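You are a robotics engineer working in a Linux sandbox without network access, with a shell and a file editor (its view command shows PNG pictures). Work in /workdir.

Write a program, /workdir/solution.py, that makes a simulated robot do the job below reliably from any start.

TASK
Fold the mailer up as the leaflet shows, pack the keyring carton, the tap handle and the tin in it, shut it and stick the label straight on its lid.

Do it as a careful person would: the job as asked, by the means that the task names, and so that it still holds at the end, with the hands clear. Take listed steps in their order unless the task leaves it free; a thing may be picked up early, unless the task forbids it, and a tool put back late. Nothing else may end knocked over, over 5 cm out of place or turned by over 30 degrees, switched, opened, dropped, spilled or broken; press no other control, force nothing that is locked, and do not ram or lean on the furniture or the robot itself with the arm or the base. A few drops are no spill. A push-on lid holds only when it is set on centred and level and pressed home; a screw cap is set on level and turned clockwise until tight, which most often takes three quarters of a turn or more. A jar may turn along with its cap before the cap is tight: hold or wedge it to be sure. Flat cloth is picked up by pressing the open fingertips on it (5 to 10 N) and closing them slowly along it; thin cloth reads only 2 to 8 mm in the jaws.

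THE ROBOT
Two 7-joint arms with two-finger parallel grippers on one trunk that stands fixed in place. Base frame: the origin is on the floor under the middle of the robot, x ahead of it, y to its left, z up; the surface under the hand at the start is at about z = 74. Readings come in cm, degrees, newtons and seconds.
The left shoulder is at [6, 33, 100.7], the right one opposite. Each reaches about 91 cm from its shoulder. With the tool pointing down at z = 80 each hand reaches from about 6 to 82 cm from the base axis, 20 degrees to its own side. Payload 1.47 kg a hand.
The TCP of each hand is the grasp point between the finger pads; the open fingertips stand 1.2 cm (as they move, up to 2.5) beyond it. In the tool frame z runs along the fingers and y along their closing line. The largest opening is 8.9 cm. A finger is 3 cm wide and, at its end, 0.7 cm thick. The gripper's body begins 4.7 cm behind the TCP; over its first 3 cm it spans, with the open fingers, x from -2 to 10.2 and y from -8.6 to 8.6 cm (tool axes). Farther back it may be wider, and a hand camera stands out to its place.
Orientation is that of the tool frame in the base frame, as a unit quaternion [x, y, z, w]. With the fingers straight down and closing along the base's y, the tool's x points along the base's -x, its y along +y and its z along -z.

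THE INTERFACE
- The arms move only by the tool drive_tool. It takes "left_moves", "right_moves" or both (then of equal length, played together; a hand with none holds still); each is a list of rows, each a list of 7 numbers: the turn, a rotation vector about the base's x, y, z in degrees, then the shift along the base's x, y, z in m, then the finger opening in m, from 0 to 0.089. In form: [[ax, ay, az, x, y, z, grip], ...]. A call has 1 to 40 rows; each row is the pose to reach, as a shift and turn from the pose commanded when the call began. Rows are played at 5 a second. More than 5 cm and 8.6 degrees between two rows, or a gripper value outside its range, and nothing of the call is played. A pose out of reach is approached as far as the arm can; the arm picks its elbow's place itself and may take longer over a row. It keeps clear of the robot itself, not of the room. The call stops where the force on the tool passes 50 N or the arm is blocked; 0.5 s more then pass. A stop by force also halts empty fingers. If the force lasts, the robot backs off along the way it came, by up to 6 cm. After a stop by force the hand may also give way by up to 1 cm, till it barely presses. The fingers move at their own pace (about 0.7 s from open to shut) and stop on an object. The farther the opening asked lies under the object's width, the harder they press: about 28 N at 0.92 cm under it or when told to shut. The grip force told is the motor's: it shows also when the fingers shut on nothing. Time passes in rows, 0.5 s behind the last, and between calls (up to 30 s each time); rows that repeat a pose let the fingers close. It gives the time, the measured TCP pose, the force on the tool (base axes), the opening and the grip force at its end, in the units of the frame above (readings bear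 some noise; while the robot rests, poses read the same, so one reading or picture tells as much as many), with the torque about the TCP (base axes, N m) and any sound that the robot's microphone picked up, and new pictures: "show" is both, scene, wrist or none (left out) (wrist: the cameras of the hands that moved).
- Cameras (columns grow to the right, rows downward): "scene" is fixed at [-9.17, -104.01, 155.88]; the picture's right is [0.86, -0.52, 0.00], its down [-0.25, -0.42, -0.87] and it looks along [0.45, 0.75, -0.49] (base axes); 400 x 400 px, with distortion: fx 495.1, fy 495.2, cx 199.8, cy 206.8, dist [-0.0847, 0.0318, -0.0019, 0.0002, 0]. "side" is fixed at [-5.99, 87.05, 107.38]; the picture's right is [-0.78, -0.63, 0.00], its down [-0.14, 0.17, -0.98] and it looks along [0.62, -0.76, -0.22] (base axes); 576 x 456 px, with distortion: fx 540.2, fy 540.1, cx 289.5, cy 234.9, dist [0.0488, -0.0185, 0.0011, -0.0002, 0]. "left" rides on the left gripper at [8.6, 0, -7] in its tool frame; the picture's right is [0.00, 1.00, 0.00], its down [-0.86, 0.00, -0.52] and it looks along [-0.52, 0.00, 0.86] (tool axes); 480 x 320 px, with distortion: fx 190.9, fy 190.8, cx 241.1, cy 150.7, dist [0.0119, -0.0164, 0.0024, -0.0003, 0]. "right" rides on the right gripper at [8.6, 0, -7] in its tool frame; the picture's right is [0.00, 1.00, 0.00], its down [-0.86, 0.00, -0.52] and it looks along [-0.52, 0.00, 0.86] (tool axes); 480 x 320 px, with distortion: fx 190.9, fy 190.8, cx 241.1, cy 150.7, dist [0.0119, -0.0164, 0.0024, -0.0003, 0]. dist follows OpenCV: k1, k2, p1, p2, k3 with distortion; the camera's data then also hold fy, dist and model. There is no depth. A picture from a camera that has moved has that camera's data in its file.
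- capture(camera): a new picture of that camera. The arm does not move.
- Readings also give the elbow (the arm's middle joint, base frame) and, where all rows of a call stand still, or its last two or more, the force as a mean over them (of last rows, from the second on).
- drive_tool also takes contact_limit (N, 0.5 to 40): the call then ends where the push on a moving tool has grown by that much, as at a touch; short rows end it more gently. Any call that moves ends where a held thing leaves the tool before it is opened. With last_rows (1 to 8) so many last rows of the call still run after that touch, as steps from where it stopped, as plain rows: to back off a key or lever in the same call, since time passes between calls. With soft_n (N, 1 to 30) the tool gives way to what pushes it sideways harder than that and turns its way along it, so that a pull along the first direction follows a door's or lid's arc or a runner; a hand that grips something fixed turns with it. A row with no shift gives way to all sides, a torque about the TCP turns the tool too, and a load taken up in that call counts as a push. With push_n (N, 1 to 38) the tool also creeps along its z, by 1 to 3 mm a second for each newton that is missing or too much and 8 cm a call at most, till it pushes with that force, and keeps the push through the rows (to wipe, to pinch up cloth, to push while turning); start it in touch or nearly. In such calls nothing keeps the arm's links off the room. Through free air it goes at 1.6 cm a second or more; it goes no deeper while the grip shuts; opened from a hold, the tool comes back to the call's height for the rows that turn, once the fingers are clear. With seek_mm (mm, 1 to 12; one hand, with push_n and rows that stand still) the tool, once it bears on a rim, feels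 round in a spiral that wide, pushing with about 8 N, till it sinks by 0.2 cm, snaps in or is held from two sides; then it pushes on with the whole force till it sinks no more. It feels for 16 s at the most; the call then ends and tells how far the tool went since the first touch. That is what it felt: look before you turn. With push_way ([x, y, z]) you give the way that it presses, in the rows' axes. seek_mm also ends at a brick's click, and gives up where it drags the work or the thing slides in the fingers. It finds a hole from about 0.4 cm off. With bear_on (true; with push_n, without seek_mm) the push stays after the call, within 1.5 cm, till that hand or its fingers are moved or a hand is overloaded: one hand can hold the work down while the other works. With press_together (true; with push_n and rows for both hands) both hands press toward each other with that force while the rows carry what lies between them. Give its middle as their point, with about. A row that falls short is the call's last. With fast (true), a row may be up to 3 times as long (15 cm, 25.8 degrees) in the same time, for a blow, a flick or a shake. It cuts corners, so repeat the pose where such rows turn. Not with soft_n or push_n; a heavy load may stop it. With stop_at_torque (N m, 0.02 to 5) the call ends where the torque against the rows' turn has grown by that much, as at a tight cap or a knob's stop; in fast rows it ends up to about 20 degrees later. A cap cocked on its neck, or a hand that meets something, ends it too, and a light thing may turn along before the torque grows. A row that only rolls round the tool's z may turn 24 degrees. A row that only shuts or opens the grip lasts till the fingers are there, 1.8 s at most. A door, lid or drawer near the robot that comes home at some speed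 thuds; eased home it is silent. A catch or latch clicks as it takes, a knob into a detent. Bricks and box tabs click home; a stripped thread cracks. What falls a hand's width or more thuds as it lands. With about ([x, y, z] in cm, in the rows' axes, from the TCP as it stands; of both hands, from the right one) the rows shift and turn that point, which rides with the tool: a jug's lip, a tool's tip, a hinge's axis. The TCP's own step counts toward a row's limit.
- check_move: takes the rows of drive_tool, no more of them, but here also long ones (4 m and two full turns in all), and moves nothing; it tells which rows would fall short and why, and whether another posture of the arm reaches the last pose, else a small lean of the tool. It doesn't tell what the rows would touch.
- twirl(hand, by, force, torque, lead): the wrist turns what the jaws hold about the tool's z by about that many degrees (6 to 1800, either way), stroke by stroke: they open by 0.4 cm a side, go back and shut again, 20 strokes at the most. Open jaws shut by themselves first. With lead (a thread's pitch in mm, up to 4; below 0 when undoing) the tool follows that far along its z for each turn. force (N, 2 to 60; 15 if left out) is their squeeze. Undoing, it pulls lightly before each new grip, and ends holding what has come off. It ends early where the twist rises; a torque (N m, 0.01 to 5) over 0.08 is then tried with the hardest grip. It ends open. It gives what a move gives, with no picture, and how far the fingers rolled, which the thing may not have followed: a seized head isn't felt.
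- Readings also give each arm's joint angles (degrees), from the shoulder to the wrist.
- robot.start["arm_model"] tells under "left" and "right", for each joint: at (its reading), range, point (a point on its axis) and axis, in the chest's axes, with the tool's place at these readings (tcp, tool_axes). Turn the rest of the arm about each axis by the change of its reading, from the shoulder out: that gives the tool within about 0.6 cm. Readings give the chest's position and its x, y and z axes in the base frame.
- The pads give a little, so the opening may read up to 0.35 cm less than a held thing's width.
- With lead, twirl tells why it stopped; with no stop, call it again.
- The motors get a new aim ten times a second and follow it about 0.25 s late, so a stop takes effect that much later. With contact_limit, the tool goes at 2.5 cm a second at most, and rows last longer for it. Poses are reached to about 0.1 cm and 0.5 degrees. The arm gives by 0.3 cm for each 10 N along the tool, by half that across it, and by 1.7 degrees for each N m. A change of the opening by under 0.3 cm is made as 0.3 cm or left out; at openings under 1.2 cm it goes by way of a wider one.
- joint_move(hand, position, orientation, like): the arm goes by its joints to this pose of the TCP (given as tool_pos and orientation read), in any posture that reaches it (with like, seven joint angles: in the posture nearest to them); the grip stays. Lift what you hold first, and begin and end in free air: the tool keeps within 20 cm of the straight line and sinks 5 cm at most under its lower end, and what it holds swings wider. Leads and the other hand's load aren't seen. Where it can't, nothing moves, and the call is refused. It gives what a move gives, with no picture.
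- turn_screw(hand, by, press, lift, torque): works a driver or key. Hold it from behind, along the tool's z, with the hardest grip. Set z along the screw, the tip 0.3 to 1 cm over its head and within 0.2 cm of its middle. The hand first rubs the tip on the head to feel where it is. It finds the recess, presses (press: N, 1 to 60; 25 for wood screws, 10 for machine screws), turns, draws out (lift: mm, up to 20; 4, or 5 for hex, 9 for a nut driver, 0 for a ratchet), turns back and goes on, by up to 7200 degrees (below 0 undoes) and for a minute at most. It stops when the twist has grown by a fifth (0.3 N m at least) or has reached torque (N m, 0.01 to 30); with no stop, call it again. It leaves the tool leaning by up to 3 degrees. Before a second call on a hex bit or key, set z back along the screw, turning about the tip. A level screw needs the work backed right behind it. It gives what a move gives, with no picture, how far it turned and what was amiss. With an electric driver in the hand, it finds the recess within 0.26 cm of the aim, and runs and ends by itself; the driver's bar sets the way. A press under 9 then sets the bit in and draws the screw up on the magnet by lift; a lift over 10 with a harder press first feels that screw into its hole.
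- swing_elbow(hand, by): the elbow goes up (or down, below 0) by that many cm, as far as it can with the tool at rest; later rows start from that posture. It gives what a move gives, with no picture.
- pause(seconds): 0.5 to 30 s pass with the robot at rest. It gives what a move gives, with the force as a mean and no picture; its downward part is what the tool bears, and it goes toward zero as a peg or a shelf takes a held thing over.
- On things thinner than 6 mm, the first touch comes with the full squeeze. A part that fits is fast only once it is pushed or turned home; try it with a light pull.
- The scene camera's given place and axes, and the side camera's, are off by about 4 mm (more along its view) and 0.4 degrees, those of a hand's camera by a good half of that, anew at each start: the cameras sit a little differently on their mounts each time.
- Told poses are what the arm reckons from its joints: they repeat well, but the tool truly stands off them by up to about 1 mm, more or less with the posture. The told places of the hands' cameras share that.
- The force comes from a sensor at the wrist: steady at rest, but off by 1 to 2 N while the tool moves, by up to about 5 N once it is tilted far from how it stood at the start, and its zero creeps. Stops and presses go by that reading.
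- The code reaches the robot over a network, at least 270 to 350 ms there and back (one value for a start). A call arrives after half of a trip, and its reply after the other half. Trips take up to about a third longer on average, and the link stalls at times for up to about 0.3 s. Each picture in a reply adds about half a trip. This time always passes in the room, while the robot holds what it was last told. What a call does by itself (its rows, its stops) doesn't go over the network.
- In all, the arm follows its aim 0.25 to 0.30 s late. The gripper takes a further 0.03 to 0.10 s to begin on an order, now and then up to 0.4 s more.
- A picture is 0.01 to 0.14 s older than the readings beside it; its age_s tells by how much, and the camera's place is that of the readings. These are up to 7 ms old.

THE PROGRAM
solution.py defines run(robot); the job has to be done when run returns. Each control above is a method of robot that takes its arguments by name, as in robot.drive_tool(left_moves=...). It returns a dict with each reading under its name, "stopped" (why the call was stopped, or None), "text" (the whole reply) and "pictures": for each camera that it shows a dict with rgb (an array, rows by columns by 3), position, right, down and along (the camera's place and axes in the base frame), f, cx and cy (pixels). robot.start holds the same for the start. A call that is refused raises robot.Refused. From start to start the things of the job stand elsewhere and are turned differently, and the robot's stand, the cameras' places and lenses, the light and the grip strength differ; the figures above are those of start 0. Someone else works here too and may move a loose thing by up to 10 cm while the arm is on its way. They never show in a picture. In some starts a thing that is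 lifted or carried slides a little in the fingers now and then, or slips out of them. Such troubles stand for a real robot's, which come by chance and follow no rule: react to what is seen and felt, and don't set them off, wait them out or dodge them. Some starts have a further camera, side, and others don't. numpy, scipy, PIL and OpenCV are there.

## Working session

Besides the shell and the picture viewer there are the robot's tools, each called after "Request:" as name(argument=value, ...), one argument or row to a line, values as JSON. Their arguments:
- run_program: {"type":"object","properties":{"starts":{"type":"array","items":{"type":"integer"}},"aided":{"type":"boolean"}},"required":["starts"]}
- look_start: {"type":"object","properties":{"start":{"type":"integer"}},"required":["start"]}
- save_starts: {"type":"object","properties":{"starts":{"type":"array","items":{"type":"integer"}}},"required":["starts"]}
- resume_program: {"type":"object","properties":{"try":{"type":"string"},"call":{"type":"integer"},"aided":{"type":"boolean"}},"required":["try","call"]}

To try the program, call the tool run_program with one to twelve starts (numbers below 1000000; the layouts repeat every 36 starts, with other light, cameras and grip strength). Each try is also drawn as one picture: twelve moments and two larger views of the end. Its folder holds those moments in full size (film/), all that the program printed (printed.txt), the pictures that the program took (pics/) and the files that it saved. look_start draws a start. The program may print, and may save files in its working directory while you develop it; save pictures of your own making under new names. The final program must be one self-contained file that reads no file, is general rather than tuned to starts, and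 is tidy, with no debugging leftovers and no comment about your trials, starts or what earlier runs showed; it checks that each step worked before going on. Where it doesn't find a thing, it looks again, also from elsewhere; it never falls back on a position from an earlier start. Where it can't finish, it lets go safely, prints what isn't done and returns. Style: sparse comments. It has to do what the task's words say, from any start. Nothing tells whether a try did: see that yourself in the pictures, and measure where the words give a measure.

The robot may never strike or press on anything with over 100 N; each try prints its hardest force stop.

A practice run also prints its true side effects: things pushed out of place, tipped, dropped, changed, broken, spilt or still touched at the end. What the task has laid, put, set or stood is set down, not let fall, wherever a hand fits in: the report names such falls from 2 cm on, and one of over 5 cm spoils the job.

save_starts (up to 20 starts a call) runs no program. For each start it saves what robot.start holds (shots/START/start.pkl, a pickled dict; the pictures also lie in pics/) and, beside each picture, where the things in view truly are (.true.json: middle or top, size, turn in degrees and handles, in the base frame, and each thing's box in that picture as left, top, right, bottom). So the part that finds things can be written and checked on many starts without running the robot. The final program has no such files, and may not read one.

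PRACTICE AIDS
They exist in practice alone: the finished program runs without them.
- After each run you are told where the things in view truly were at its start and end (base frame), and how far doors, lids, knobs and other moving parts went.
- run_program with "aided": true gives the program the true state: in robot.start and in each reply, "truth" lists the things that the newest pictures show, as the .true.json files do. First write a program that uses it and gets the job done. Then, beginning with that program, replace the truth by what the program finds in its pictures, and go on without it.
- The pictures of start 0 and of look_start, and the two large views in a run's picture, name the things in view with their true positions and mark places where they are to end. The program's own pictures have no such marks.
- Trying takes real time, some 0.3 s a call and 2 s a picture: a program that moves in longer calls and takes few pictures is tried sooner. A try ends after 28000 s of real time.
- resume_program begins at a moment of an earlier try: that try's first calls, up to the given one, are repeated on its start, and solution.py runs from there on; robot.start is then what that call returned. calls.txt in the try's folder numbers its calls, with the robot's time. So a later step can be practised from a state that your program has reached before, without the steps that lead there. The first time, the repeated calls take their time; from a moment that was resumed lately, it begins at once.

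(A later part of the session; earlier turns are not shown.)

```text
truly, at the start (base frame, cm): mailer middle [47.0, 2.5, 74.1], turned -91.0 degrees; keyring carton middle [62.4, 24.8, 74.8], turned -9.0 degrees; mailer inside top [47.4, 2.5, 74.3], turned -91.0 degrees; tap handle middle [35.5, 32.9, 74.9], turned -113.0 degrees; tin middle [51.9, 33.7, 74.9], turned 73.0 degrees; label middle [41.0, -33.7, 81.6], turned -58.0 degrees; mailer right front ear middle [38.4, -8.6, 74.1], turned to -0.0 degrees (shut 90.0, open 0.0); mailer right outer wall middle [46.7, -10.3, 74.1], turned to -0.0 degrees (shut 90.0, open 0.0); mailer right wall top middle [46.7, -14.0, 74.1], turned to -0.0 degrees (shut 90.0, open 0.0); mailer right inner wall middle [46.6, -17.7, 74.1], turned to -0.0 degrees (shut 90.0, open 0.0); mailer left inner wall middle [47.5, 22.6, 74.1], turned to -0.0 degrees (shut 90.0, open 0.0); mailer left wall top middle [47.4, 18.9, 74.1], turned to -0.0 degrees (shut 90.0, open 0.0); mailer left front ear middle [38.9, 13.9, 74.1], turned to -0.0 degrees (shut 90.0, open 0.0); mailer front wall middle [38.5, 2.7, 74.1], turned to 0.0 degrees (shut 90.0, open 0.0); label feeder middle [46.2, -30.5, 77.7], turned -58.0 degrees; mailer left outer wall middle [47.3, 15.2, 74.1], turned to -0.0 degrees (shut 90.0, open 0.0)
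truly, at the end (base frame, cm): mailer middle [46.9, 12.2, 74.1], turned -105.0 degrees; keyring carton middle [47.7, 12.2, 75.1], turned -15.0 degrees; mailer inside top [47.3, 12.1, 74.3], turned -105.0 degrees; tap handle middle [43.5, 12.3, 76.9], turned -101.0 degrees; tin middle [47.6, 12.4, 76.9], turned 74.0 degrees; label middle [46.7, 10.5, 80.9], turned -105.0 degrees; mailer right wall top middle [44.6, 3.5, 80.9], turned to 91.8 degrees (shut 90.0, open 0.0); mailer left wall top middle [49.2, 20.9, 80.9], turned to 93.6 degrees (shut 90.0, open 0.0); mailer right front ear middle [41.8, 4.3, 77.4], turned to 89.4 degrees (shut 90.0, open 0.0); mailer left front ear middle [46.4, 21.7, 77.4], turned to 89.5 degrees (shut 90.0, open 0.0); mailer right outer wall middle [44.5, 3.2, 77.6], turned to 89.6 degrees (shut 90.0, open 0.0); mailer left outer wall middle [49.3, 21.3, 77.6], turned to 89.6 degrees (shut 90.0, open 0.0); mailer right lid wing middle [45.1, 4.4, 78.2], turned to 94.8 degrees (shut 90.0, open 0.0); mailer left lid wing middle [49.2, 19.9, 78.2], turned to 94.3 degrees (shut 90.0, open 0.0); mailer right inner wall middle [44.7, 3.9, 77.6], turned to 87.6 degrees (shut 90.0, open 0.0); mailer left inner wall middle [49.1, 20.6, 77.6], turned to 85.8 degrees (shut 90.0, open 0.0)
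truly, parts that move: mailer right front ear turns from 90 (shut) to 0 (open) degrees: -0 at the start, -0 to 166.7 on the way, 89.4 at the end; mailer right outer wall turns from 90 (shut) to 0 (open) degrees: -0 at the start, -1.1 to 90.4 on the way, 89.6 at the end; mailer right wall top turns from 90 (shut) to 0 (open) degrees: -0 at the start, -1.1 to 99.2 on the way, 91.8 at the end; mailer right inner wall turns from 90 (shut) to 0 (open) degrees: -0 at the start, -0 to 109.4 on the way, 87.6 at the end; mailer left inner wall turns from 90 (shut) to 0 (open) degrees: -0 at the start, -0 to 110.1 on the way, 85.8 at the end; mailer left wall top turns from 90 (shut) to 0 (open) degrees: -0 at the start, -1 to 99.1 on the way, 93.6 at the end; mailer left front ear turns from 90 (shut) to 0 (open) degrees: -0 at the start, -0 to 168.2 on the way, 89.5 at the end; mailer front wall turns from 90 (shut) to 0 (open) degrees: 0 at the start, 0 to 133 on the way, 89.3 at the end
1063 The mailer is packed, shut and labelled.

start 18: the program ran to its end; ended at 463 s after 245 calls; force stops 5, the hardest at 63 N; side effects: none; picture: runs/065_start18/film.png
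truly, at the start (base frame, cm): mailer middle [43.9, 7.9, 74.1], turned -75.0 degrees; keyring carton middle [60.9, 45.2, 74.8], turned -44.0 degrees; mailer inside top [44.3, 8.0, 74.3], turned -75.0 degrees; tap handle middle [42.2, 46.8, 74.9], turned -79.0 degrees; tin middle [51.5, 33.9, 74.9], turned -31.0 degrees; label middle [56.8, -15.5, 81.6], turned -106.0 degrees; mailer right outer wall middle [47.2, -4.4, 74.1], turned to -0.0 degrees (shut 90.0, open 0.0); mailer right wall top middle [48.2, -8.0, 74.1], turned to -0.0 degrees (shut 90.0, open 0.0); mailer right back ear middle [55.0, -0.8, 74.1], turned to 0.0 degrees (shut 90.0, open 0.0); mailer left inner wall middle [38.6, 27.3, 74.1], turned to -0.0 degrees (shut 90.0, open 0.0); mailer right front ear middle [38.7, -5.2, 74.1], turned to -0.0 degrees (shut 90.0, open 0.0); mailer back wall middle [52.1, 10.1, 74.1], turned to -0.0 degrees (shut 90.0, open 0.0); mailer left wall top middle [39.5, 23.8, 74.1], turned to -0.0 degrees (shut 90.0, open 0.0); mailer front wall middle [35.7, 5.6, 74.1], turned to 0.0 degrees (shut 90.0, open 0.0); mailer right inner wall middle [49.2, -11.6, 74.1], turned to -0.0 degrees (shut 90.0, open 0.0); mailer left outer wall middle [40.5, 20.2, 74.1], turned to -0.0 degrees (shut 90.0, open 0.0)
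truly, at the end (base frame, cm): mailer middle [42.0, 7.2, 74.2], turned -98.0 degrees; keyring carton middle [60.9, 45.2, 74.8], turned -44.0 degrees; mailer inside top [42.4, 7.1, 74.3], turned -98.0 degrees; tap handle middle [42.2, 46.8, 74.9], turned -79.0 degrees; tin middle [58.8, 30.2, 74.9], turned -23.0 degrees; label middle [56.8, -15.5, 81.5], turned -107.0 degrees; mailer left lid wing middle [50.8, 16.7, 85.7], turned to 1.2 degrees (shut 90.0, open 0.0); mailer right lid wing middle [47.7, -4.5, 85.7], turned to 0.1 degrees (shut 90.0, open 0.0); mailer left front ear middle [35.8, 19.5, 75.9], turned to 0.4 degrees (shut 90.0, open 0.0); mailer right front ear middle [32.5, -2.8, 75.9], turned to 0.2 degrees (shut 90.0, open 0.0); mailer left inner wall middle [44.9, 27.1, 74.2], turned to 0.2 degrees (shut 90.0, open 0.0); mailer right inner wall middle [39.0, -12.7, 74.2], turned to 0.8 degrees (shut 90.0, open 0.0); mailer left wall top middle [44.4, 23.5, 74.2], turned to -0.2 degrees (shut 90.0, open 0.0); mailer right wall top middle [39.6, -9.1, 74.2], turned to -0.4 degrees (shut 90.0, open 0.0); mailer left back ear middle [46.8, 15.6, 77.8], turned to 90.1 degrees (shut 90.0, open 0.0); mailer left outer wall middle [43.9, 19.8, 74.2], turned to 0.1 degrees (shut 90.0, open 0.0)
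truly, parts that move: mailer right outer wall turns from 90 (shut) to 0 (open) degrees: -0 at the start, -0.8 to 0.2 on the way, -0.4 at the end; mailer right wall top turns from 90 (shut) to 0 (open) degrees: -0 at the start, -1 to 0.9 on the way, -0.4 at the end; mailer right back ear turns from 90 (shut) to 0 (open) degrees: 0 at the start, -71.7 to 0.8 on the way, -36.9 at the end; mailer left inner wall turns from 90 (shut) to 0 (open) degrees: -0 at the start, -0 to 1.1 on the way, 0.2 at the end; mailer right front ear turns from 90 (shut) to 0 (open) degrees: -0 at the start, -0 to 0.2 on the way, 0.2 at the end; mailer back wall turns from 90 (shut) to 0 (open) degrees: -0 at the start, -0 to 160.5 on the way, 78.6 at the end; mailer left wall top turns from 90 (shut) to 0 (open) degrees: -0 at the start, -0.7 to 0.8 on the way, -0.2 at the end; mailer front wall turns from 90 (shut) to 0 (open) degrees: 0 at the start, 0 to 66.6 on the way, 31.6 at the end
463 Stopped, because the crease ('back ear', -1) doesn't stay bent. Not done: folding the mailer, packing, shutting the lid, labelling.

start 19: the program ran to its end; ended at 1949 s after 929 calls; force stops 8, the hardest at 50 N; side effects: none; picture: runs/065_start19/film.png
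truly, at the start (base frame, cm): mailer middle [52.1, -5.1, 74.1], turned -100.0 degrees; keyring carton middle [70.3, 28.2, 74.8], turned -60.0 degrees; mailer inside top [52.5, -5.2, 74.3], turned -100.0 degrees; tap handle middle [52.6, 32.6, 74.9], turned 124.0 degrees; tin middle [45.9, 13.3, 74.9], turned 172.0 degrees; label middle [55.2, -44.4, 81.6], turned -58.0 degrees; mailer right front ear middle [41.8, -14.7, 74.1], turned to -0.0 degrees (shut 90.0, open 0.0); mailer front wall middle [43.7, -3.6, 74.1], turned to 0.0 degrees (shut 90.0, open 0.0); mailer right outer wall middle [49.8, -17.7, 74.1], turned to -0.0 degrees (shut 90.0, open 0.0); mailer right wall top middle [49.1, -21.3, 74.1], turned to -0.0 degrees (shut 90.0, open 0.0); mailer left front ear middle [45.8, 7.5, 74.1], turned to -0.0 degrees (shut 90.0, open 0.0); mailer right inner wall middle [48.5, -24.9, 74.1], turned to -0.0 degrees (shut 90.0, open 0.0); mailer left inner wall middle [55.6, 14.7, 74.1], turned to -0.0 degrees (shut 90.0, open 0.0); mailer left wall top middle [55.0, 11.1, 74.1], turned to -0.0 degrees (shut 90.0, open 0.0); mailer left outer wall middle [54.3, 7.4, 74.1], turned to -0.0 degrees (shut 90.0, open 0.0); mailer right back ear middle [58.3, -17.7, 74.1], turned to 0.0 degrees (shut 90.0, open 0.0)
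truly, at the end (base frame, cm): mailer middle [51.9, 3.7, 74.1], turned -75.0 degrees; keyring carton middle [52.7, 3.6, 75.1], turned -165.0 degrees; mailer inside top [52.3, 3.8, 74.3], turned -75.0 degrees; tap handle middle [51.8, 3.1, 78.7], turned 108.0 degrees; tin middle [51.8, 3.7, 76.9], turned 172.0 degrees; label middle [52.7, 2.0, 80.9], turned -74.0 degrees; mailer left wall top middle [49.5, 12.4, 80.9], turned to 92.8 degrees (shut 90.0, open 0.0); mailer right wall top middle [54.3, -5.0, 80.9], turned to 91.5 degrees (shut 90.0, open 0.0); mailer left front ear middle [46.7, 11.6, 77.4], turned to 89.5 degrees (shut 90.0, open 0.0); mailer right front ear middle [51.5, -5.7, 77.4], turned to 89.4 degrees (shut 90.0, open 0.0); mailer left outer wall middle [49.5, 12.7, 77.6], turned to 89.6 degrees (shut 90.0, open 0.0); mailer right outer wall middle [54.4, -5.3, 77.6], turned to 89.6 degrees (shut 90.0, open 0.0); mailer left lid wing middle [50.0, 11.6, 78.2], turned to 91.5 degrees (shut 90.0, open 0.0); mailer right lid wing middle [54.2, -4.0, 78.2], turned to 92.1 degrees (shut 90.0, open 0.0); mailer left inner wall middle [49.6, 12.1, 77.6], turned to 86.6 degrees (shut 90.0, open 0.0); mailer right inner wall middle [54.2, -4.6, 77.6], turned to 87.9 degrees (shut 90.0, open 0.0)
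truly, parts that move: mailer right front ear turns from 90 (shut) to 0 (open) degrees: -0 at the start, -0 to 172 on the way, 89.4 at the end; mailer front wall turns from 90 (shut) to 0 (open) degrees: 0 at the start, 0 to 133.7 on the way, 89.3 at the end; mailer right outer wall turns from 90 (shut) to 0 (open) degrees: -0 at the start, -0.3 to 90.4 on the way, 89.6 at the end; mailer right wall top turns from 90 (shut) to 0 (open) degrees: -0 at the start, -1 to 99.2 on the way, 91.5 at the end; mailer left front ear turns from 90 (shut) to 0 (open) degrees: -0 at the start, -0 to 169.3 on the way, 89.5 at the end; mailer right inner wall turns from 90 (shut) to 0 (open) degrees: -0 at the start, -0 to 109.5 on the way, 87.9 at the end; mailer left inner wall turns from 90 (shut) to 0 (open) degrees: -0 at the start, -0 to 109.6 on the way, 86.6 at the end; mailer left wall top turns from 90 (shut) to 0 (open) degrees: -0 at the start, -1 to 99.2 on the way, 92.8 at the end
1948 The mailer is packed, shut and labelled.
```

```bash
cd /workdir && ls runs | tail -20 && wc -l src/*.py && cat lg.sh && grep -H "Trouble\|STOP" runs/065_start*/log.txt | cut -c1-220
```

```text
060_start30
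060_start35
060_start7
060_start9
061_start0
062_start0
063_start0
064_start0
065_start10
065_start11
065_start12
065_start13
065_start15
065_start18
065_start19
065_start2
065_start4
065_start5
065_start6
065_start8
  151 src/a_core.py
  136 src/b_arms.py
  145 src/c_mailer.py
  375 src/d_eyes.py
  382 src/e_moves.py
  114 src/f_layout.py
  476 src/g_job.py
 1779 total
#!/bin/bash
# lg.sh RUN START [from to]: log without the item lines and joint moves
grep -v "find_item\|fit_item\|joint_move \(left\|right\) $" runs/$1_start$2/log.txt | awk -v a=${3:-0} -v b=${4:-99999} '($1+0>=a && $1+0<=b)' | sed 's/; the commanded pose.*//; s/(the readings are.*//; s/\[\] //g; s/ \[\]//g' | cut -c1-${W:-260}
runs/065_start10/log.txt:31 Trouble: there was nothing to press on
runs/065_start10/log.txt:91   STOP stopped in row 2 (left hand):  at 50 N  [-0.0, 1.0, 3.0] [0.0, 0.0, 2.0]
runs/065_start10/log.txt:92 Trouble: stopped in row 2 (left hand): the force on the tool passed its limit at 50 N (the readings are from after the stop); the commanded pose is now the measured one
runs/065_start10/log.txt:192   STOP stopped in row 5 (right hand):  at 50 N  [0.0, -0.0, 0.0] [-1.0, 0.0, 1.0]
runs/065_start10/log.txt:194 Trouble: stopped in row 5 (right hand): the force on the tool passed its limit at 50 N (the readings are from after the stop); the commanded pose is now the measured one
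runs/065_start10/log.txt:668   STOP stopped in row 8 (left hand): the held thing left the tool [-0.0, 0.0, 2.0] [-0.0, -2.0, 1.0]
runs/065_start11/log.txt:81 Trouble: the left arm fell short
runs/065_start11/log.txt:116   STOP stopped in row 3 (right hand):  at 50 N  [0.0, 1.0, 2.0] [-0.0, -0.0, -0.0]
runs/065_start11/log.txt:117 Trouble: stopped in row 3 (right hand): the force on the tool passed its limit at 50 N (the readings are from after the stop); the commanded pose is now the measured one
runs/065_start11/log.txt:152   STOP stopped in row 3 (right hand):  at 50 N  [-0.0, -1.0, 3.0] [0.0, -0.0, 1.0]
runs/065_start11/log.txt:153 Trouble: stopped in row 3 (right hand): the force on the tool passed its limit at 50 N (the readings are from after the stop); the commanded pose is now the measured one
runs/065_start11/log.txt:190   STOP stopped in row 2 (right hand):  at 50 N  [-0.0, 0.0, 2.0] [-1.0, -0.0, 2.0]
runs/065_start11/log.txt:192 Trouble: stopped in row 2 (right hand): the force on the tool passed its limit at 50 N (the readings are from after the stop); the commanded pose is now the measured one
runs/065_start11/log.txt:227   STOP stopped in row 3 (right hand):  at 50 N  [-0.0, -0.0, 2.0] [0.0, 0.0, -0.0]
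runs/065_start11/log.txt:229 Trouble: stopped in row 3 (right hand): the force on the tool passed its limit at 50 N (the readings are from after the stop); the commanded pose is now the measured one
runs/065_start11/log.txt:264   STOP stopped in row 4 (right hand):  at 50 N  [-1.0, -1.0, 2.0] [0.0, -0.0, 1.0]
runs/065_start11/log.txt:265 Trouble: stopped in row 4 (right hand): the force on the tool passed its limit at 50 N (the readings are from after the stop); the commanded pose is now the measured one
runs/065_start11/log.txt:400   STOP stopped in row 4 (right hand): the held thing left the tool [-0.0, -0.0, 5.0] [0.0, 0.0, -0.0]
runs/065_start11/log.txt:420   STOP stopped in row 3 (left hand): the held thing left the tool [1.0, -1.0, 2.0] [-0.0, -0.0, 2.0]
runs/065_start11/log.txt:654   STOP stopped in row 8 (right hand): the held thing left the tool [1.0, -1.0, 2.0] [1.0, -2.0, -0.0]
runs/065_start11/log.txt:747   STOP stopped in row 8 (left hand): the held thing left the tool [0.0, 0.0, 0.0] [0.0, -1.0, -0.0]
runs/065_start11/log.txt:751   STOP stopped in row 1 (left hand): the held thing left the tool [-0.0, -1.0, -0.0] [0.0, 0.0, -1.0]
runs/065_start12/log.txt:63   STOP stopped in row 8 (right hand):  at 50 N  [-1.0, 1.0, 2.0] [0.0, -0.0, -0.0]
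runs/065_start12/log.txt:65 Trouble: stopped in row 8 (right hand): the force on the tool passed its limit at 50 N (the readings are from after the stop); the commanded pose is now the measured one
runs/065_start12/log.txt:239   STOP stopped in row 1 (right hand): the arm was blocked (forearm on something outside) [-2.0, -1.0, 4.0] [3.0, -1.0, 2.0]
runs/065_start12/log.txt:241 Trouble: stopped in row 1 (right hand): the arm was blocked (forearm on something outside); the commanded pose is now the measured one
runs/065_start12/log.txt:273   STOP stopped in row 1 (right hand): the arm was blocked (forearm on something outside) [-3.0, -2.0, 5.0] [3.0, -0.0, 2.0]
runs/065_start12/log.txt:275 Trouble: stopped in row 1 (right hand): the arm was blocked (forearm on something outside); the commanded pose is now the measured one
runs/065_start12/log.txt:307   STOP stopped in row 1 (right hand): the arm was blocked (forearm on something outside) [-3.0, -1.0, 5.0] [3.0, -0.0, 2.0]
runs/065_start12/log.txt:309 Trouble: stopped in row 1 (right hand): the arm was blocked (forearm on something outside); the commanded pose is now the measured one
runs/065_start12/log.txt:602 Trouble: the right arm fell short
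runs/065_start12/log.txt:649 Trouble: the right arm fell short
runs/065_start12/log.txt:695 Trouble: the right arm fell short
runs/065_start12/log.txt:819 Trouble: a finger came down on something by the keyring carton
runs/065_start12/log.txt:891   STOP stopped in row 9 (left hand): the held thing left the tool [-0.0, -0.0, 0.0] [2.0, -0.0, 1.0]
runs/065_start12/log.txt:893 Trouble: stopped in row 9 (left hand): the held thing left the tool; the commanded pose is now the measured one
runs/065_start15/log.txt:88   STOP stopped in row 7 (right hand):  at 50 N  [-0.0, -1.0, 0.0] [1.0, -0.0, 1.0]
runs/065_start15/log.txt:90 Trouble: stopped in row 7 (right hand): the force on the tool passed its limit at 50 N (the readings are from after the stop); the commanded pose is now the measured one
runs/065_start15/log.txt:247   STOP stopped in row 3 (right hand): the held thing left the tool [-0.0, 2.0, 3.0] [-0.0, 0.0, 0.0]
runs/065_start15/log.txt:270   STOP stopped in row 4 (left hand): the held thing left the tool [0.0, 0.0, 0.0] [-1.0, -1.0, 4.0]
runs/065_start15/log.txt:634   STOP stopped in row 8 (left hand): the held thing left the tool [-0.0, 0.0, 1.0] [-0.0, -0.0, 0.0]
runs/065_start18/log.txt:28 Trouble: there was nothing to press on
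runs/065_start18/log.txt:98   STOP stopped in row 8 (right hand):  at 52 N  [-1.0, 2.0, 5.0] [-2.0, -2.0, 5.0]
runs/065_start18/log.txt:100 Trouble: stopped in row 8 (right hand): the force on the tool passed its limit at 52 N (the readings are from after the stop); the commanded pose is now the measured one
runs/065_start18/log.txt:143   STOP stopped in row 4 (left hand): the held thing left the tool [0.0, 0.0, 2.0] [-2.0, -3.0, 6.0]
runs/065_start18/log.txt:356   STOP stopped in row 3 (right hand):  at 50 N  [-1.0, 1.0, 4.0] [-1.0, 0.0, 1.0]
runs/065_start18/log.txt:357 Trouble: stopped in row 3 (right hand): the force on the tool passed its limit at 50 N (the readings are from after the stop); the commanded pose is now the measured one
runs/065_start18/log.txt:387   STOP stopped in row 3 (right hand):  at 50 N  [-2.0, 1.0, 5.0] [-2.0, -0.0, 2.0]
runs/065_start18/log.txt:389 Trouble: stopped in row 3 (right hand): the force on the tool passed its limit at 50 N (the readings are from after the stop); the commanded pose is now the measured one
runs/065_start18/log.txt:418   STOP stopped in row 3 (right hand):  at 50 N  [-0.0, 2.0, 5.0] [-1.0, 0.0, 1.0]
runs/065_start18/log.txt:419 Trouble: stopped in row 3 (right hand): the force on the tool passed its limit at 50 N (the readings are from after the stop); the commanded pose is now the measured one
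runs/065_start18/log.txt:447   STOP stopped in row 3 (right hand):  at 63 N  [-2.0, 1.0, 6.0] [-3.0, -1.0, 2.0]
runs/065_start18/log.txt:449 Trouble: stopped in row 3 (right hand): the force on the tool passed its limit at 63 N (the readings are from after the stop); the commanded pose is now the measured one
runs/065_start19/log.txt:116   STOP stopped in row 3 (right hand):  at 50 N  [-2.0, 1.0, 6.0] [-0.0, 1.0, 1.0]
runs/065_start19/log.txt:118 Trouble: stopped in row 3 (right hand): the force on the tool passed its limit at 50 N (the readings are from after the stop); the commanded pose is now the measured one
runs/065_start19/log.txt:157   STOP stopped in row 6 (right hand):  at 50 N  [1.0, 1.0, 1.0] [-0.0, 0.0, 1.0]
runs/065_start19/log.txt:159 Trouble: stopped in row 6 (right hand): the force on the tool passed its limit at 50 N (the readings are from after the stop); the commanded pose is now the measured one
runs/065_start19/log.txt:225   STOP stopped in row 5 (left hand):  at 50 N  [0.0, -0.0, 2.0] [0.0, -1.0, 0.0]
runs/065_start19/log.txt:227 Trouble: stopped in row 5 (left hand): the force on the tool passed its limit at 50 N (the readings are from after the stop); the commanded pose is now the measured one
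runs/065_start19/log.txt:333   STOP stopped in row 5 (left hand):  at 50 N  [1.0, -0.0, 1.0] [0.0, -0.0, 1.0]
runs/065_start19/log.txt:335 Trouble: stopped in row 5 (left hand): the force on the tool passed its limit at 50 N (the readings are from after the stop); the commanded pose is now the measured one
runs/065_start19/log.txt:618   STOP stopped in row 5 (left hand):  at 50 N  [1.0, -0.0, 0.0] [1.0, -0.0, 1.0]
runs/065_start19/log.txt:620 Trouble: stopped in row 5 (left hand): the force on the tool passed its limit at 50 N (the readings are from after the stop); the commanded pose is now the measured one
runs/065_start19/log.txt:691   STOP stopped in row 5 (left hand):  at 50 N  [1.0, 0.0, 2.0] [1.0, -0.0, 1.0]
runs/065_start19/log.txt:693 Trouble: stopped in row 5 (left hand): the force on the tool passed its limit at 50 N (the readings are from after the stop); the commanded pose is now the measured one
runs/065_start19/log.txt:761   STOP stopped in row 5 (left hand):  at 50 N  [1.0, 0.0, 2.0] [1.0, -1.0, 1.0]
runs/065_start19/log.txt:762 Trouble: stopped in row 5 (left hand): the force on the tool passed its limit at 50 N (the readings are from after the stop); the commanded pose is now the measured one
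runs/065_start19/log.txt:979   STOP stopped in row 7 (right hand):  at 50 N  [0.0, 0.0, 0.0] [1.0, -2.0, 4.0]
runs/065_start19/log.txt:981 Trouble: stopped in row 7 (right hand): the force on the tool passed its limit at 50 N (the readings are from after the stop); the commanded pose is now the measured one
runs/065_start19/log.txt:1069 Trouble: the left arm fell short
runs/065_start19/log.txt:1078   STOP stopped in row 3 (right hand): the held thing left the tool [2.0, 0.0, -1.0] [2.0, -0.0, 0.0]
runs/065_start2/log.txt:73   STOP stopped in row 3 (right hand):  at 50 N  [-1.0, -1.0, 3.0] [0.0, 0.0, 2.0]
runs/065_start2/log.txt:74 Trouble: stopped in row 3 (right hand): the force on the tool passed its limit at 50 N (the readings are from after the stop); the commanded pose is now the measured one
runs/065_start2/log.txt:110   STOP stopped in row 2 (right hand):  at 50 N  [-0.0, -1.0, 3.0] [0.0, 0.0, 2.0]
runs/065_start2/log.txt:111 Trouble: stopped in row 2 (right hand): the force on the tool passed its limit at 50 N (the readings are from after the stop); the commanded pose is now the measured one
runs/065_start2/log.txt:147   STOP stopped in row 4 (right hand):  at 50 N  [0.0, -0.0, 0.0] [0.0, -1.0, 2.0]
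runs/065_start2/log.txt:148 Trouble: stopped in row 4 (right hand): the force on the tool passed its limit at 50 N (the readings are from after the stop); the commanded pose is now the measured one
runs/065_start2/log.txt:576   STOP stopped in row 8 (right hand): the held thing left the tool [-0.0, 1.0, 1.0] [0.0, -1.0, 1.0]
runs/065_start2/log.txt:754   STOP stopped in row 11 (right hand):  at 68 N  [2.0, -3.0, -3.0] [1.0, -0.0, -1.0]
runs/065_start5/log.txt:78   STOP stopped in row 9 (left hand):  at 50 N  [-3.0, -0.0, 6.0] [-3.0, -3.0, 6.0]
runs/065_start5/log.txt:80 Trouble: stopped in row 9 (left hand): the force on the tool passed its limit at 50 N (the readings are from after the stop); the commanded pose is now the measured one
runs/065_start5/log.txt:116   STOP stopped in row 5 (left hand):  at 50 N  [0.0, -1.0, 0.0] [-1.0, -0.0, 2.0]
runs/065_start5/log.txt:118 Trouble: stopped in row 5 (left hand): the force on the tool passed its limit at 50 N (the readings are from after the stop); the commanded pose is now the measured one
runs/065_start5/log.txt:198   STOP stopped in row 2 (right hand):  at 50 N  [0.0, 0.0, -0.0] [-3.0, -1.0, 2.0]
runs/065_start5/log.txt:200 Trouble: stopped in row 2 (right hand): the force on the tool passed its limit at 50 N (the readings are from after the stop); the commanded pose is now the measured one
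runs/065_start5/log.txt:299   STOP stopped in row 3 (right hand): the held thing left the tool [-1.0, 1.0, 3.0] [-3.0, -0.0, -0.0]
runs/065_start5/log.txt:544   STOP stopped in row 8 (right hand): the held thing left the tool [-1.0, 0.0, -0.0] [0.0, -1.0, 0.0]
runs/065_start5/log.txt:641   STOP stopped in row 8 (left hand): the held thing left the tool [0.0, -0.0, -0.0] [-4.0, -0.0, 2.0]
runs/065_start6/log.txt:132   STOP stopped in row 10 (right hand):  at 50 N  [-0.0, 1.0, 2.0] [-2.0, -0.0, 3.0]
runs/065_start6/log.txt:135 Trouble: stopped in row 10 (right hand): the force on the tool passed its limit at 50 N (the readings are from after the stop); the commanded pose is now the measured one
runs/065_start6/log.txt:295   STOP stopped in row 3 (right hand): the held thing left the tool [-2.0, 2.0, 4.0] [-0.0, 0.0, 0.0]
runs/065_start6/log.txt:640   STOP stopped in row 8 (left hand): the held thing left the tool [0.0, 0.0, 2.0] [-2.0, -1.0, 1.0]
runs/065_start8/log.txt:100   STOP stopped in row 7 (right hand):  at 51 N  [-0.0, -2.0, -1.0] [-0.0, -0.0, 5.0]
runs/065_start8/log.txt:102 Trouble: stopped in row 7 (right hand): the force on the tool passed its limit at 51 N (the readings are from after the stop); the commanded pose is now the measured one
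runs/065_start8/log.txt:634 Trouble: the tin is not between the fingers
```

```bash
cd /workdir && cat src/a_core.py src/b_arms.py
```

```text
"""Folds a cardboard mailer, packs three things in it, shuts it and labels it.

Lengths are in cm and angles in degrees. The mailer's frame has its origin under the middle of the base,
u toward the lid, v to the left and h up. s is 1 for the left hand or side and -1 for the right.
"""
import re
from collections import Counter
from dataclasses import dataclass
from functools import partial

import cv2
import numpy as np
from scipy.spatial.transform import Rotation as Rot

TABLE = 74.0
HAND = {1: 'left', -1: 'right'}
SHOULDER = {1: np.array([6, 33]), -1: np.array([6, -33])}
DOWN = Rot.from_quat([0, 1, 0, 0])
UP = np.array([0, 0, 1.0])
CARD = 0.27
HALF_U, HALF_V, EAR_V, WALL = 5.15, 9.33, 9.0, 6.83
OUTER, TOP, INNER, LID, FLAP = 6.79, 0.7, 6.58, 9.94, 6.08


class Trouble(Exception):
    """A move went wrong; the step may be tried again."""


class Unfinished(Exception):
    """The job can't go on."""


def rx(d): return Rot.from_euler('x', d, degrees=True)
def ry(d): return Rot.from_euler('y', d, degrees=True)
def rz(d): return Rot.from_euler('z', d, degrees=True)
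def cos(d): return np.cos(np.radians(d))
def sin(d): return np.sin(np.radians(d))
def ray(d): return np.array([cos(d), sin(d)])
def bearing(d): return np.degrees(np.arctan2(d[1], d[0]))
def norm(d): return np.linalg.norm(d, axis=-1)
def wrap(d, period=360): return (d + period / 2) % period - period / 2
def ramp(x, x0, x1, y0, y1): return float(np.interp(x, [x0, x1], [y0, y1]))
def not_within(x, low, high): return x < low or x > high


def tool(s, lean=0, roll=0, pitch=0):
    """Hand s leans to its own side and (pitch) to the robot; roll 0 has the camera in front, 90 inward."""
    return ry(-pitch) * rx(-s * lean) * rz(s * roll) * DOWN


def tip_length(grip):
    return float(np.interp(grip, [0, 3, 6, 7.5, 8.9], [2.45, 2.47, 2.08, 1.72, 1.2]))


class Frame:
    def __init__(self, origin, yaw, z=TABLE):
        self.o = np.array([origin[0], origin[1], z], float)
        self.yaw = yaw
        self.R = rz(yaw)

    def at(self, p): return self.o + self.R.apply(p)
    def local(self, p): return self.R.inv().apply(np.asarray(p, float) - self.o)

    def tip(self, p, R, grip=0, x=0, y=0):
        """The pose that puts the point (x, y) of the fingertips' plane at p."""
        R = self.R * R
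        return self.at(p) - R.apply([x, y, tip_length(grip)]), R, grip


def backed(pose, by):
    return pose[0] - pose[1].apply([0, 0, by]), pose[1], pose[2]


def between(a, b, step=4.0, turn=8.4, count=None):
    """Poses from a (left out) to b."""
    spin = (b[1] * a[1].inv()).as_rotvec()
    count = count or max(1, int(np.ceil(max(norm(b[0] - a[0]) / step, np.degrees(norm(spin)) / turn) - 1e-6)))
    return [(a[0] + (b[0] - a[0]) * t, Rot.from_rotvec(spin * t) * a[1], a[2] + (b[2] - a[2]) * t)
            for t in np.arange(1, count + 1) / count]


def rolling(a, b):
    """The two straight ways from pose a to pose b: rolling the short way round, and the long way."""
    def split(R):
        z = R.apply(UP)
        axis = np.cross(-UP, z)
        tilt = axis / max(norm(axis), 1e-9) * np.arccos(np.clip(-z[2], -1, 1))
        return tilt, bearing(Rot.from_rotvec(-tilt).apply(R.apply([-1, 0, 0])))
    (tilt0, roll0), (tilt1, roll1) = split(a[1]), split(b[1])
    short, ways = wrap(roll1 - roll0), []
    for turn in (short, short - np.copysign(360, short)):
        count = int(max(norm(b[0] - a[0]) / 4.5, np.hypot(turn, np.degrees(norm(tilt1 - tilt0))) / 8)) + 1
        ways.append([(a[0] + (b[0] - a[0]) * t, Rot.from_rotvec(tilt0 + (tilt1 - tilt0) * t) * rz(roll0 + turn * t) * DOWN,
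                      a[2] + (b[2] - a[2]) * t) for t in np.arange(1, count + 1) / count])
    return ways


class Chain:
    """An arm's kinematics, for many postures at once. Like the robot, it follows the tool with the least joint motion."""

    def __init__(self, s, model, chest):
        self.s, self.at, self.limits = s, np.array(model['at']), np.array(model['range'])
        self.points, self.axes = np.array(model['point']) + chest, np.array(model['axis'])
        self.tcp, self.turn = np.array(model['tcp']) + chest, np.array(model['tool_axes']).T
        self.feeder = np.zeros(2)
        self.skew = [np.cross(np.eye(3), a / norm(a)) for a in self.axes]
        self.seeds = np.random.default_rng(0).uniform([-90, -50, -90, 60, -130, 20, -180], [90, 60, 90, 140, 130, 120, 180], (160, 7))

    def place(self, q):
        M, t, points, axes = np.tile(np.eye(3), (len(q), 1, 1)), np.zeros((len(q), 3)), [], []
        for p, a, K, by in zip(self.points, self.axes, self.skew, np.radians(q - self.at).T[..., None, None]):
            points.append(M @ p + t)
            axes.append(M @ a)
            M = M @ (np.eye(3) + np.sin(by) * K + (1 - np.cos(by)) * (K @ K))
            t = points[-1] - M @ p
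        return M @ self.tcp + t, M @ self.turn, np.stack(points, 1), np.stack(axes, 1)

    def reach(self, q, pose, steps=6):
        goal = pose[1].as_matrix()
        for step in range(steps + 1):
            p, M, points, axes = self.place(q)
            error = np.c_[(pose[0] - p) / 25, Rot.from_matrix(goal @ M.transpose(0, 2, 1)).as_rotvec()]
            there = norm(error) < 4e-3
            if there.all() or step == steps:
                return q, there, points
            J = np.concatenate([np.cross(axes, p[:, None] - points) / 25, axes], 2)
            change = (J @ np.linalg.solve(J.transpose(0, 2, 1) @ J + 1e-4 * np.eye(6), error[..., None]))[..., 0]
            q = q + np.degrees(change * np.minimum(1, 0.4 / (np.abs(change).max(1, keepdims=True) + 1e-9)))

    def postures(self, pose):
        q, there, _ = self.reach(self.seeds, pose, 25)
        return wrap(q[there])

    def follow(self, q, way):
        """How much room each posture keeps along the way, in degrees: to the stops, to singular places, the table and the feeder."""
        room = np.full(len(q), 90.0)
        for pose in way:
            alive = room > -60
            if not alive.any():
                break
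            before = q[alive]
            now, there, points = self.reach(before, pose)
            elbow, wrist = points[:, 3], points[:, 5]
            floor = TABLE + np.interp(norm(wrist[:, :2] - self.feeder), [13, 18], [4.5, 0])
            room[alive] = np.min([
                room[alive], (now - self.limits[:, 0]).min(1), (self.limits[:, 1] - now).min(1), np.where(there, 90, -90),
                now[:, 3] - 30, 35 - np.abs(now - before).max(1),
                2 * (elbow[:, 2] - TABLE - 18), 2 * (self.s * elbow[:, 1] - 12), 4 * (wrist[:, 2] - floor - 10.5)], 0)
            q = q.copy()
            q[alive] = now
        return room
from a_core import *


class Arms:
    def __init__(self, robot):
        self.robot, self.last, self.loaded = robot, robot.start, False
        self.chains = {s: Chain(s, robot.start['arm_model'][HAND[s]], robot.start['chest position']) for s in HAND}
        self.cmd = {s: (*self.pose(s), min(8.9, self.opening(s))) for s in HAND}
        self.heard, self.zero = '', {s: 0 for s in HAND}

    def pose(self, s): return np.array(self.last[HAND[s] + '_tool_pos'], float), Rot.from_quat(self.last[HAND[s] + '_orientation'])
    def force(self, s): return np.array(self.last[HAND[s] + '_ft_force'], float) - self.zero[s]
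    def tare(self, s): self.zero[s] += self.force(s)
    def opening(self, s): return float(self.last[HAND[s] + '_opening'])
    def joints(self, s): return np.array([self.last[HAND[s] + '_joint angles']], float)
    def sync(self, s): self.cmd[s] = (*self.pose(s), self.cmd[s][2])

    def shifted(self, s, d, grip=None):
        p, R, g = self.cmd[s]
        return p + d, R, g if grip is None else grip

    def rows(self, way, s, step, turn):
        return [row for a, b in zip([self.cmd[s], *way], way) for row in between(a, b, step, turn)]

    def send(self, rows, **options):
        """Plays as many of the hands' rows as go in one call. Returns how far it came, and whether that was short."""
        moves = {HAND[s] + '_moves': [[*np.degrees((R * self.cmd[s][1].inv()).as_rotvec()).tolist(), *((p - self.cmd[s][0]) / 100).tolist(),
                                       float(np.clip(g / 100, 0, 0.089))] for p, R, g in way[:40]] for s, way in rows.items()}
        self.last = self.robot.drive_tool(**moves, **options)
        stopped, text = self.last['stopped'], self.last['text']
        self.heard += ' '.join(re.findall('heard: (.*)', text))
        cut = re.search(r'(?:stopped in|out of reach.*?) row (\d+)', stopped or text)
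        for s, way in rows.items():
            done = min(int(cut.group(1)) if cut else 40, len(way))
            self.cmd[s] = way[done - 1]
        for s in HAND if stopped else rows if cut or 'push_n' in options else ():
            self.sync(s)
        return done, bool(stopped or cut)

    def go(self, s, way, step=4.5, turn=8.4, dwell=0, **options):
        """Drives hand s through [(position, rotation, opening), ...]; False where it ended at the touch asked for."""
        rows = self.rows(way, s, step, turn) + [way[-1]] * dwell
        while rows:
            other = self.cmd[-s]
            done, short = self.send({s: rows}, **options)
            aim, rows, stopped = rows[done - 1], rows[done:], self.last['stopped']
            if stopped:
                if 'as much as was asked' in stopped:
                    return False
                if self.loaded or 'left the tool' not in stopped:
                    raise Trouble(stopped)
                if norm(other[0] - self.cmd[-s][0]) > 0.1:
                    self.go(-s, [other])
                rows = [aim, *rows]
            elif short and (norm(self.cmd[s][0] - aim[0]) > 1 or (self.cmd[s][1] * aim[1].inv()).magnitude() > 0.1):
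                raise Trouble(f'the {HAND[s]} arm fell short')
            if short:
                rows = self.rows(rows, s, step, turn)
        return True

    def together(self, rows, **options):
        """Drives the hands through their rows in step."""
        for k in range(0, max(map(len, rows.values())), 40):
            if self.send({s: way[k:] for s, way in rows.items()}, **options)[1]:
                raise Trouble(self.last['stopped'] or 'an arm fell short')

    def room(self, s, way):
        chain = self.chains[s]
        return chain.follow(chain.postures(way[0]), way).max(initial=-90)

    def prepare(self, s, way, park):
        """Brings the hand to the way's first pose, in a posture from which the arm can follow the rest.

        The posture is changed, where that is needed, in the free air at park.
        """
        chain, now = self.chains[s], self.joints(s)
        leads = rolling(self.cmd[s], way[0])
        rooms = [chain.follow(now, lead + way)[0] for lead in leads]
        pick = int(rooms[0] < min(rooms[1], 10))
        if rooms[pick] < 6:
            there = (park, *way[0][1:])
            postures = chain.postures(there)
            room = chain.follow(postures, between(there, way[0]) + way)
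            ranked = np.argsort(0.02 * np.abs(postures - now).sum(1) - np.minimum(room, 16))
            for k in [k for k in ranked if room[k] > rooms[pick] + 3][:4]:
                try:
                    self.go(s, [self.shifted(s, UP * max(TABLE + 31 - self.cmd[s][0][2], 0), there[2])])
                except Trouble:
                    pass
                try:
                    self.last = self.robot.joint_move(hand=HAND[s], position=park.tolist(), orientation=there[1].as_quat().tolist(),
                                                      like=postures[k].tolist())
                except self.robot.Refused:
                    continue
                self.sync(s)
                break
            leads = rolling(self.cmd[s], way[0])
            pick = int(np.argmax([min(chain.follow(self.joints(s), lead + way)[0], 10) for lead in leads]))
        self.go(s, leads[pick])


class Rehearsal(Arms):
    """Stands in for the arms and only notes the poses asked of one hand."""

    def __init__(self, arms, s):
        self.cmd, self.s, self.loaded, self.way = dict(arms.cmd), s, False, []

    def pose(self, s): return self.cmd[s][:2]
    def force(self, s): return np.full(3, np.nan)
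    def tare(self, s): pass
    def opening(self, s): return np.nan

    def go(self, s, way, **_):
        if s == self.s:
            self.cmd[s] = self.cmd[s] if self.way else way[0]
            self.way += self.rows(way, s, 4.5, 8.4)
        self.cmd[s] = way[-1]
        return True

    def together(self, rows, **_):
        for s, way in rows.items():
            self.go(s, way[::3] + way[-1:])


def away_from(pose):
    p, R, grip = backed(pose, 8)
    return [(p, R, grip), (np.r_[p[:2], max(p[2], TABLE + 19)], R, grip)]


def rehearse(arms, B, s, stages):
    """The poses that the stages lead the hand through, coming and going along its own axis."""
    stand_in = Rehearsal(arms, s)
    for stage in stages:
        stage(stand_in, B, s)
    way = stand_in.way
    return [backed(way[0], 8), backed(way[0], 4), *way, backed(way[-1], 4), *away_from(way[-1])]
```

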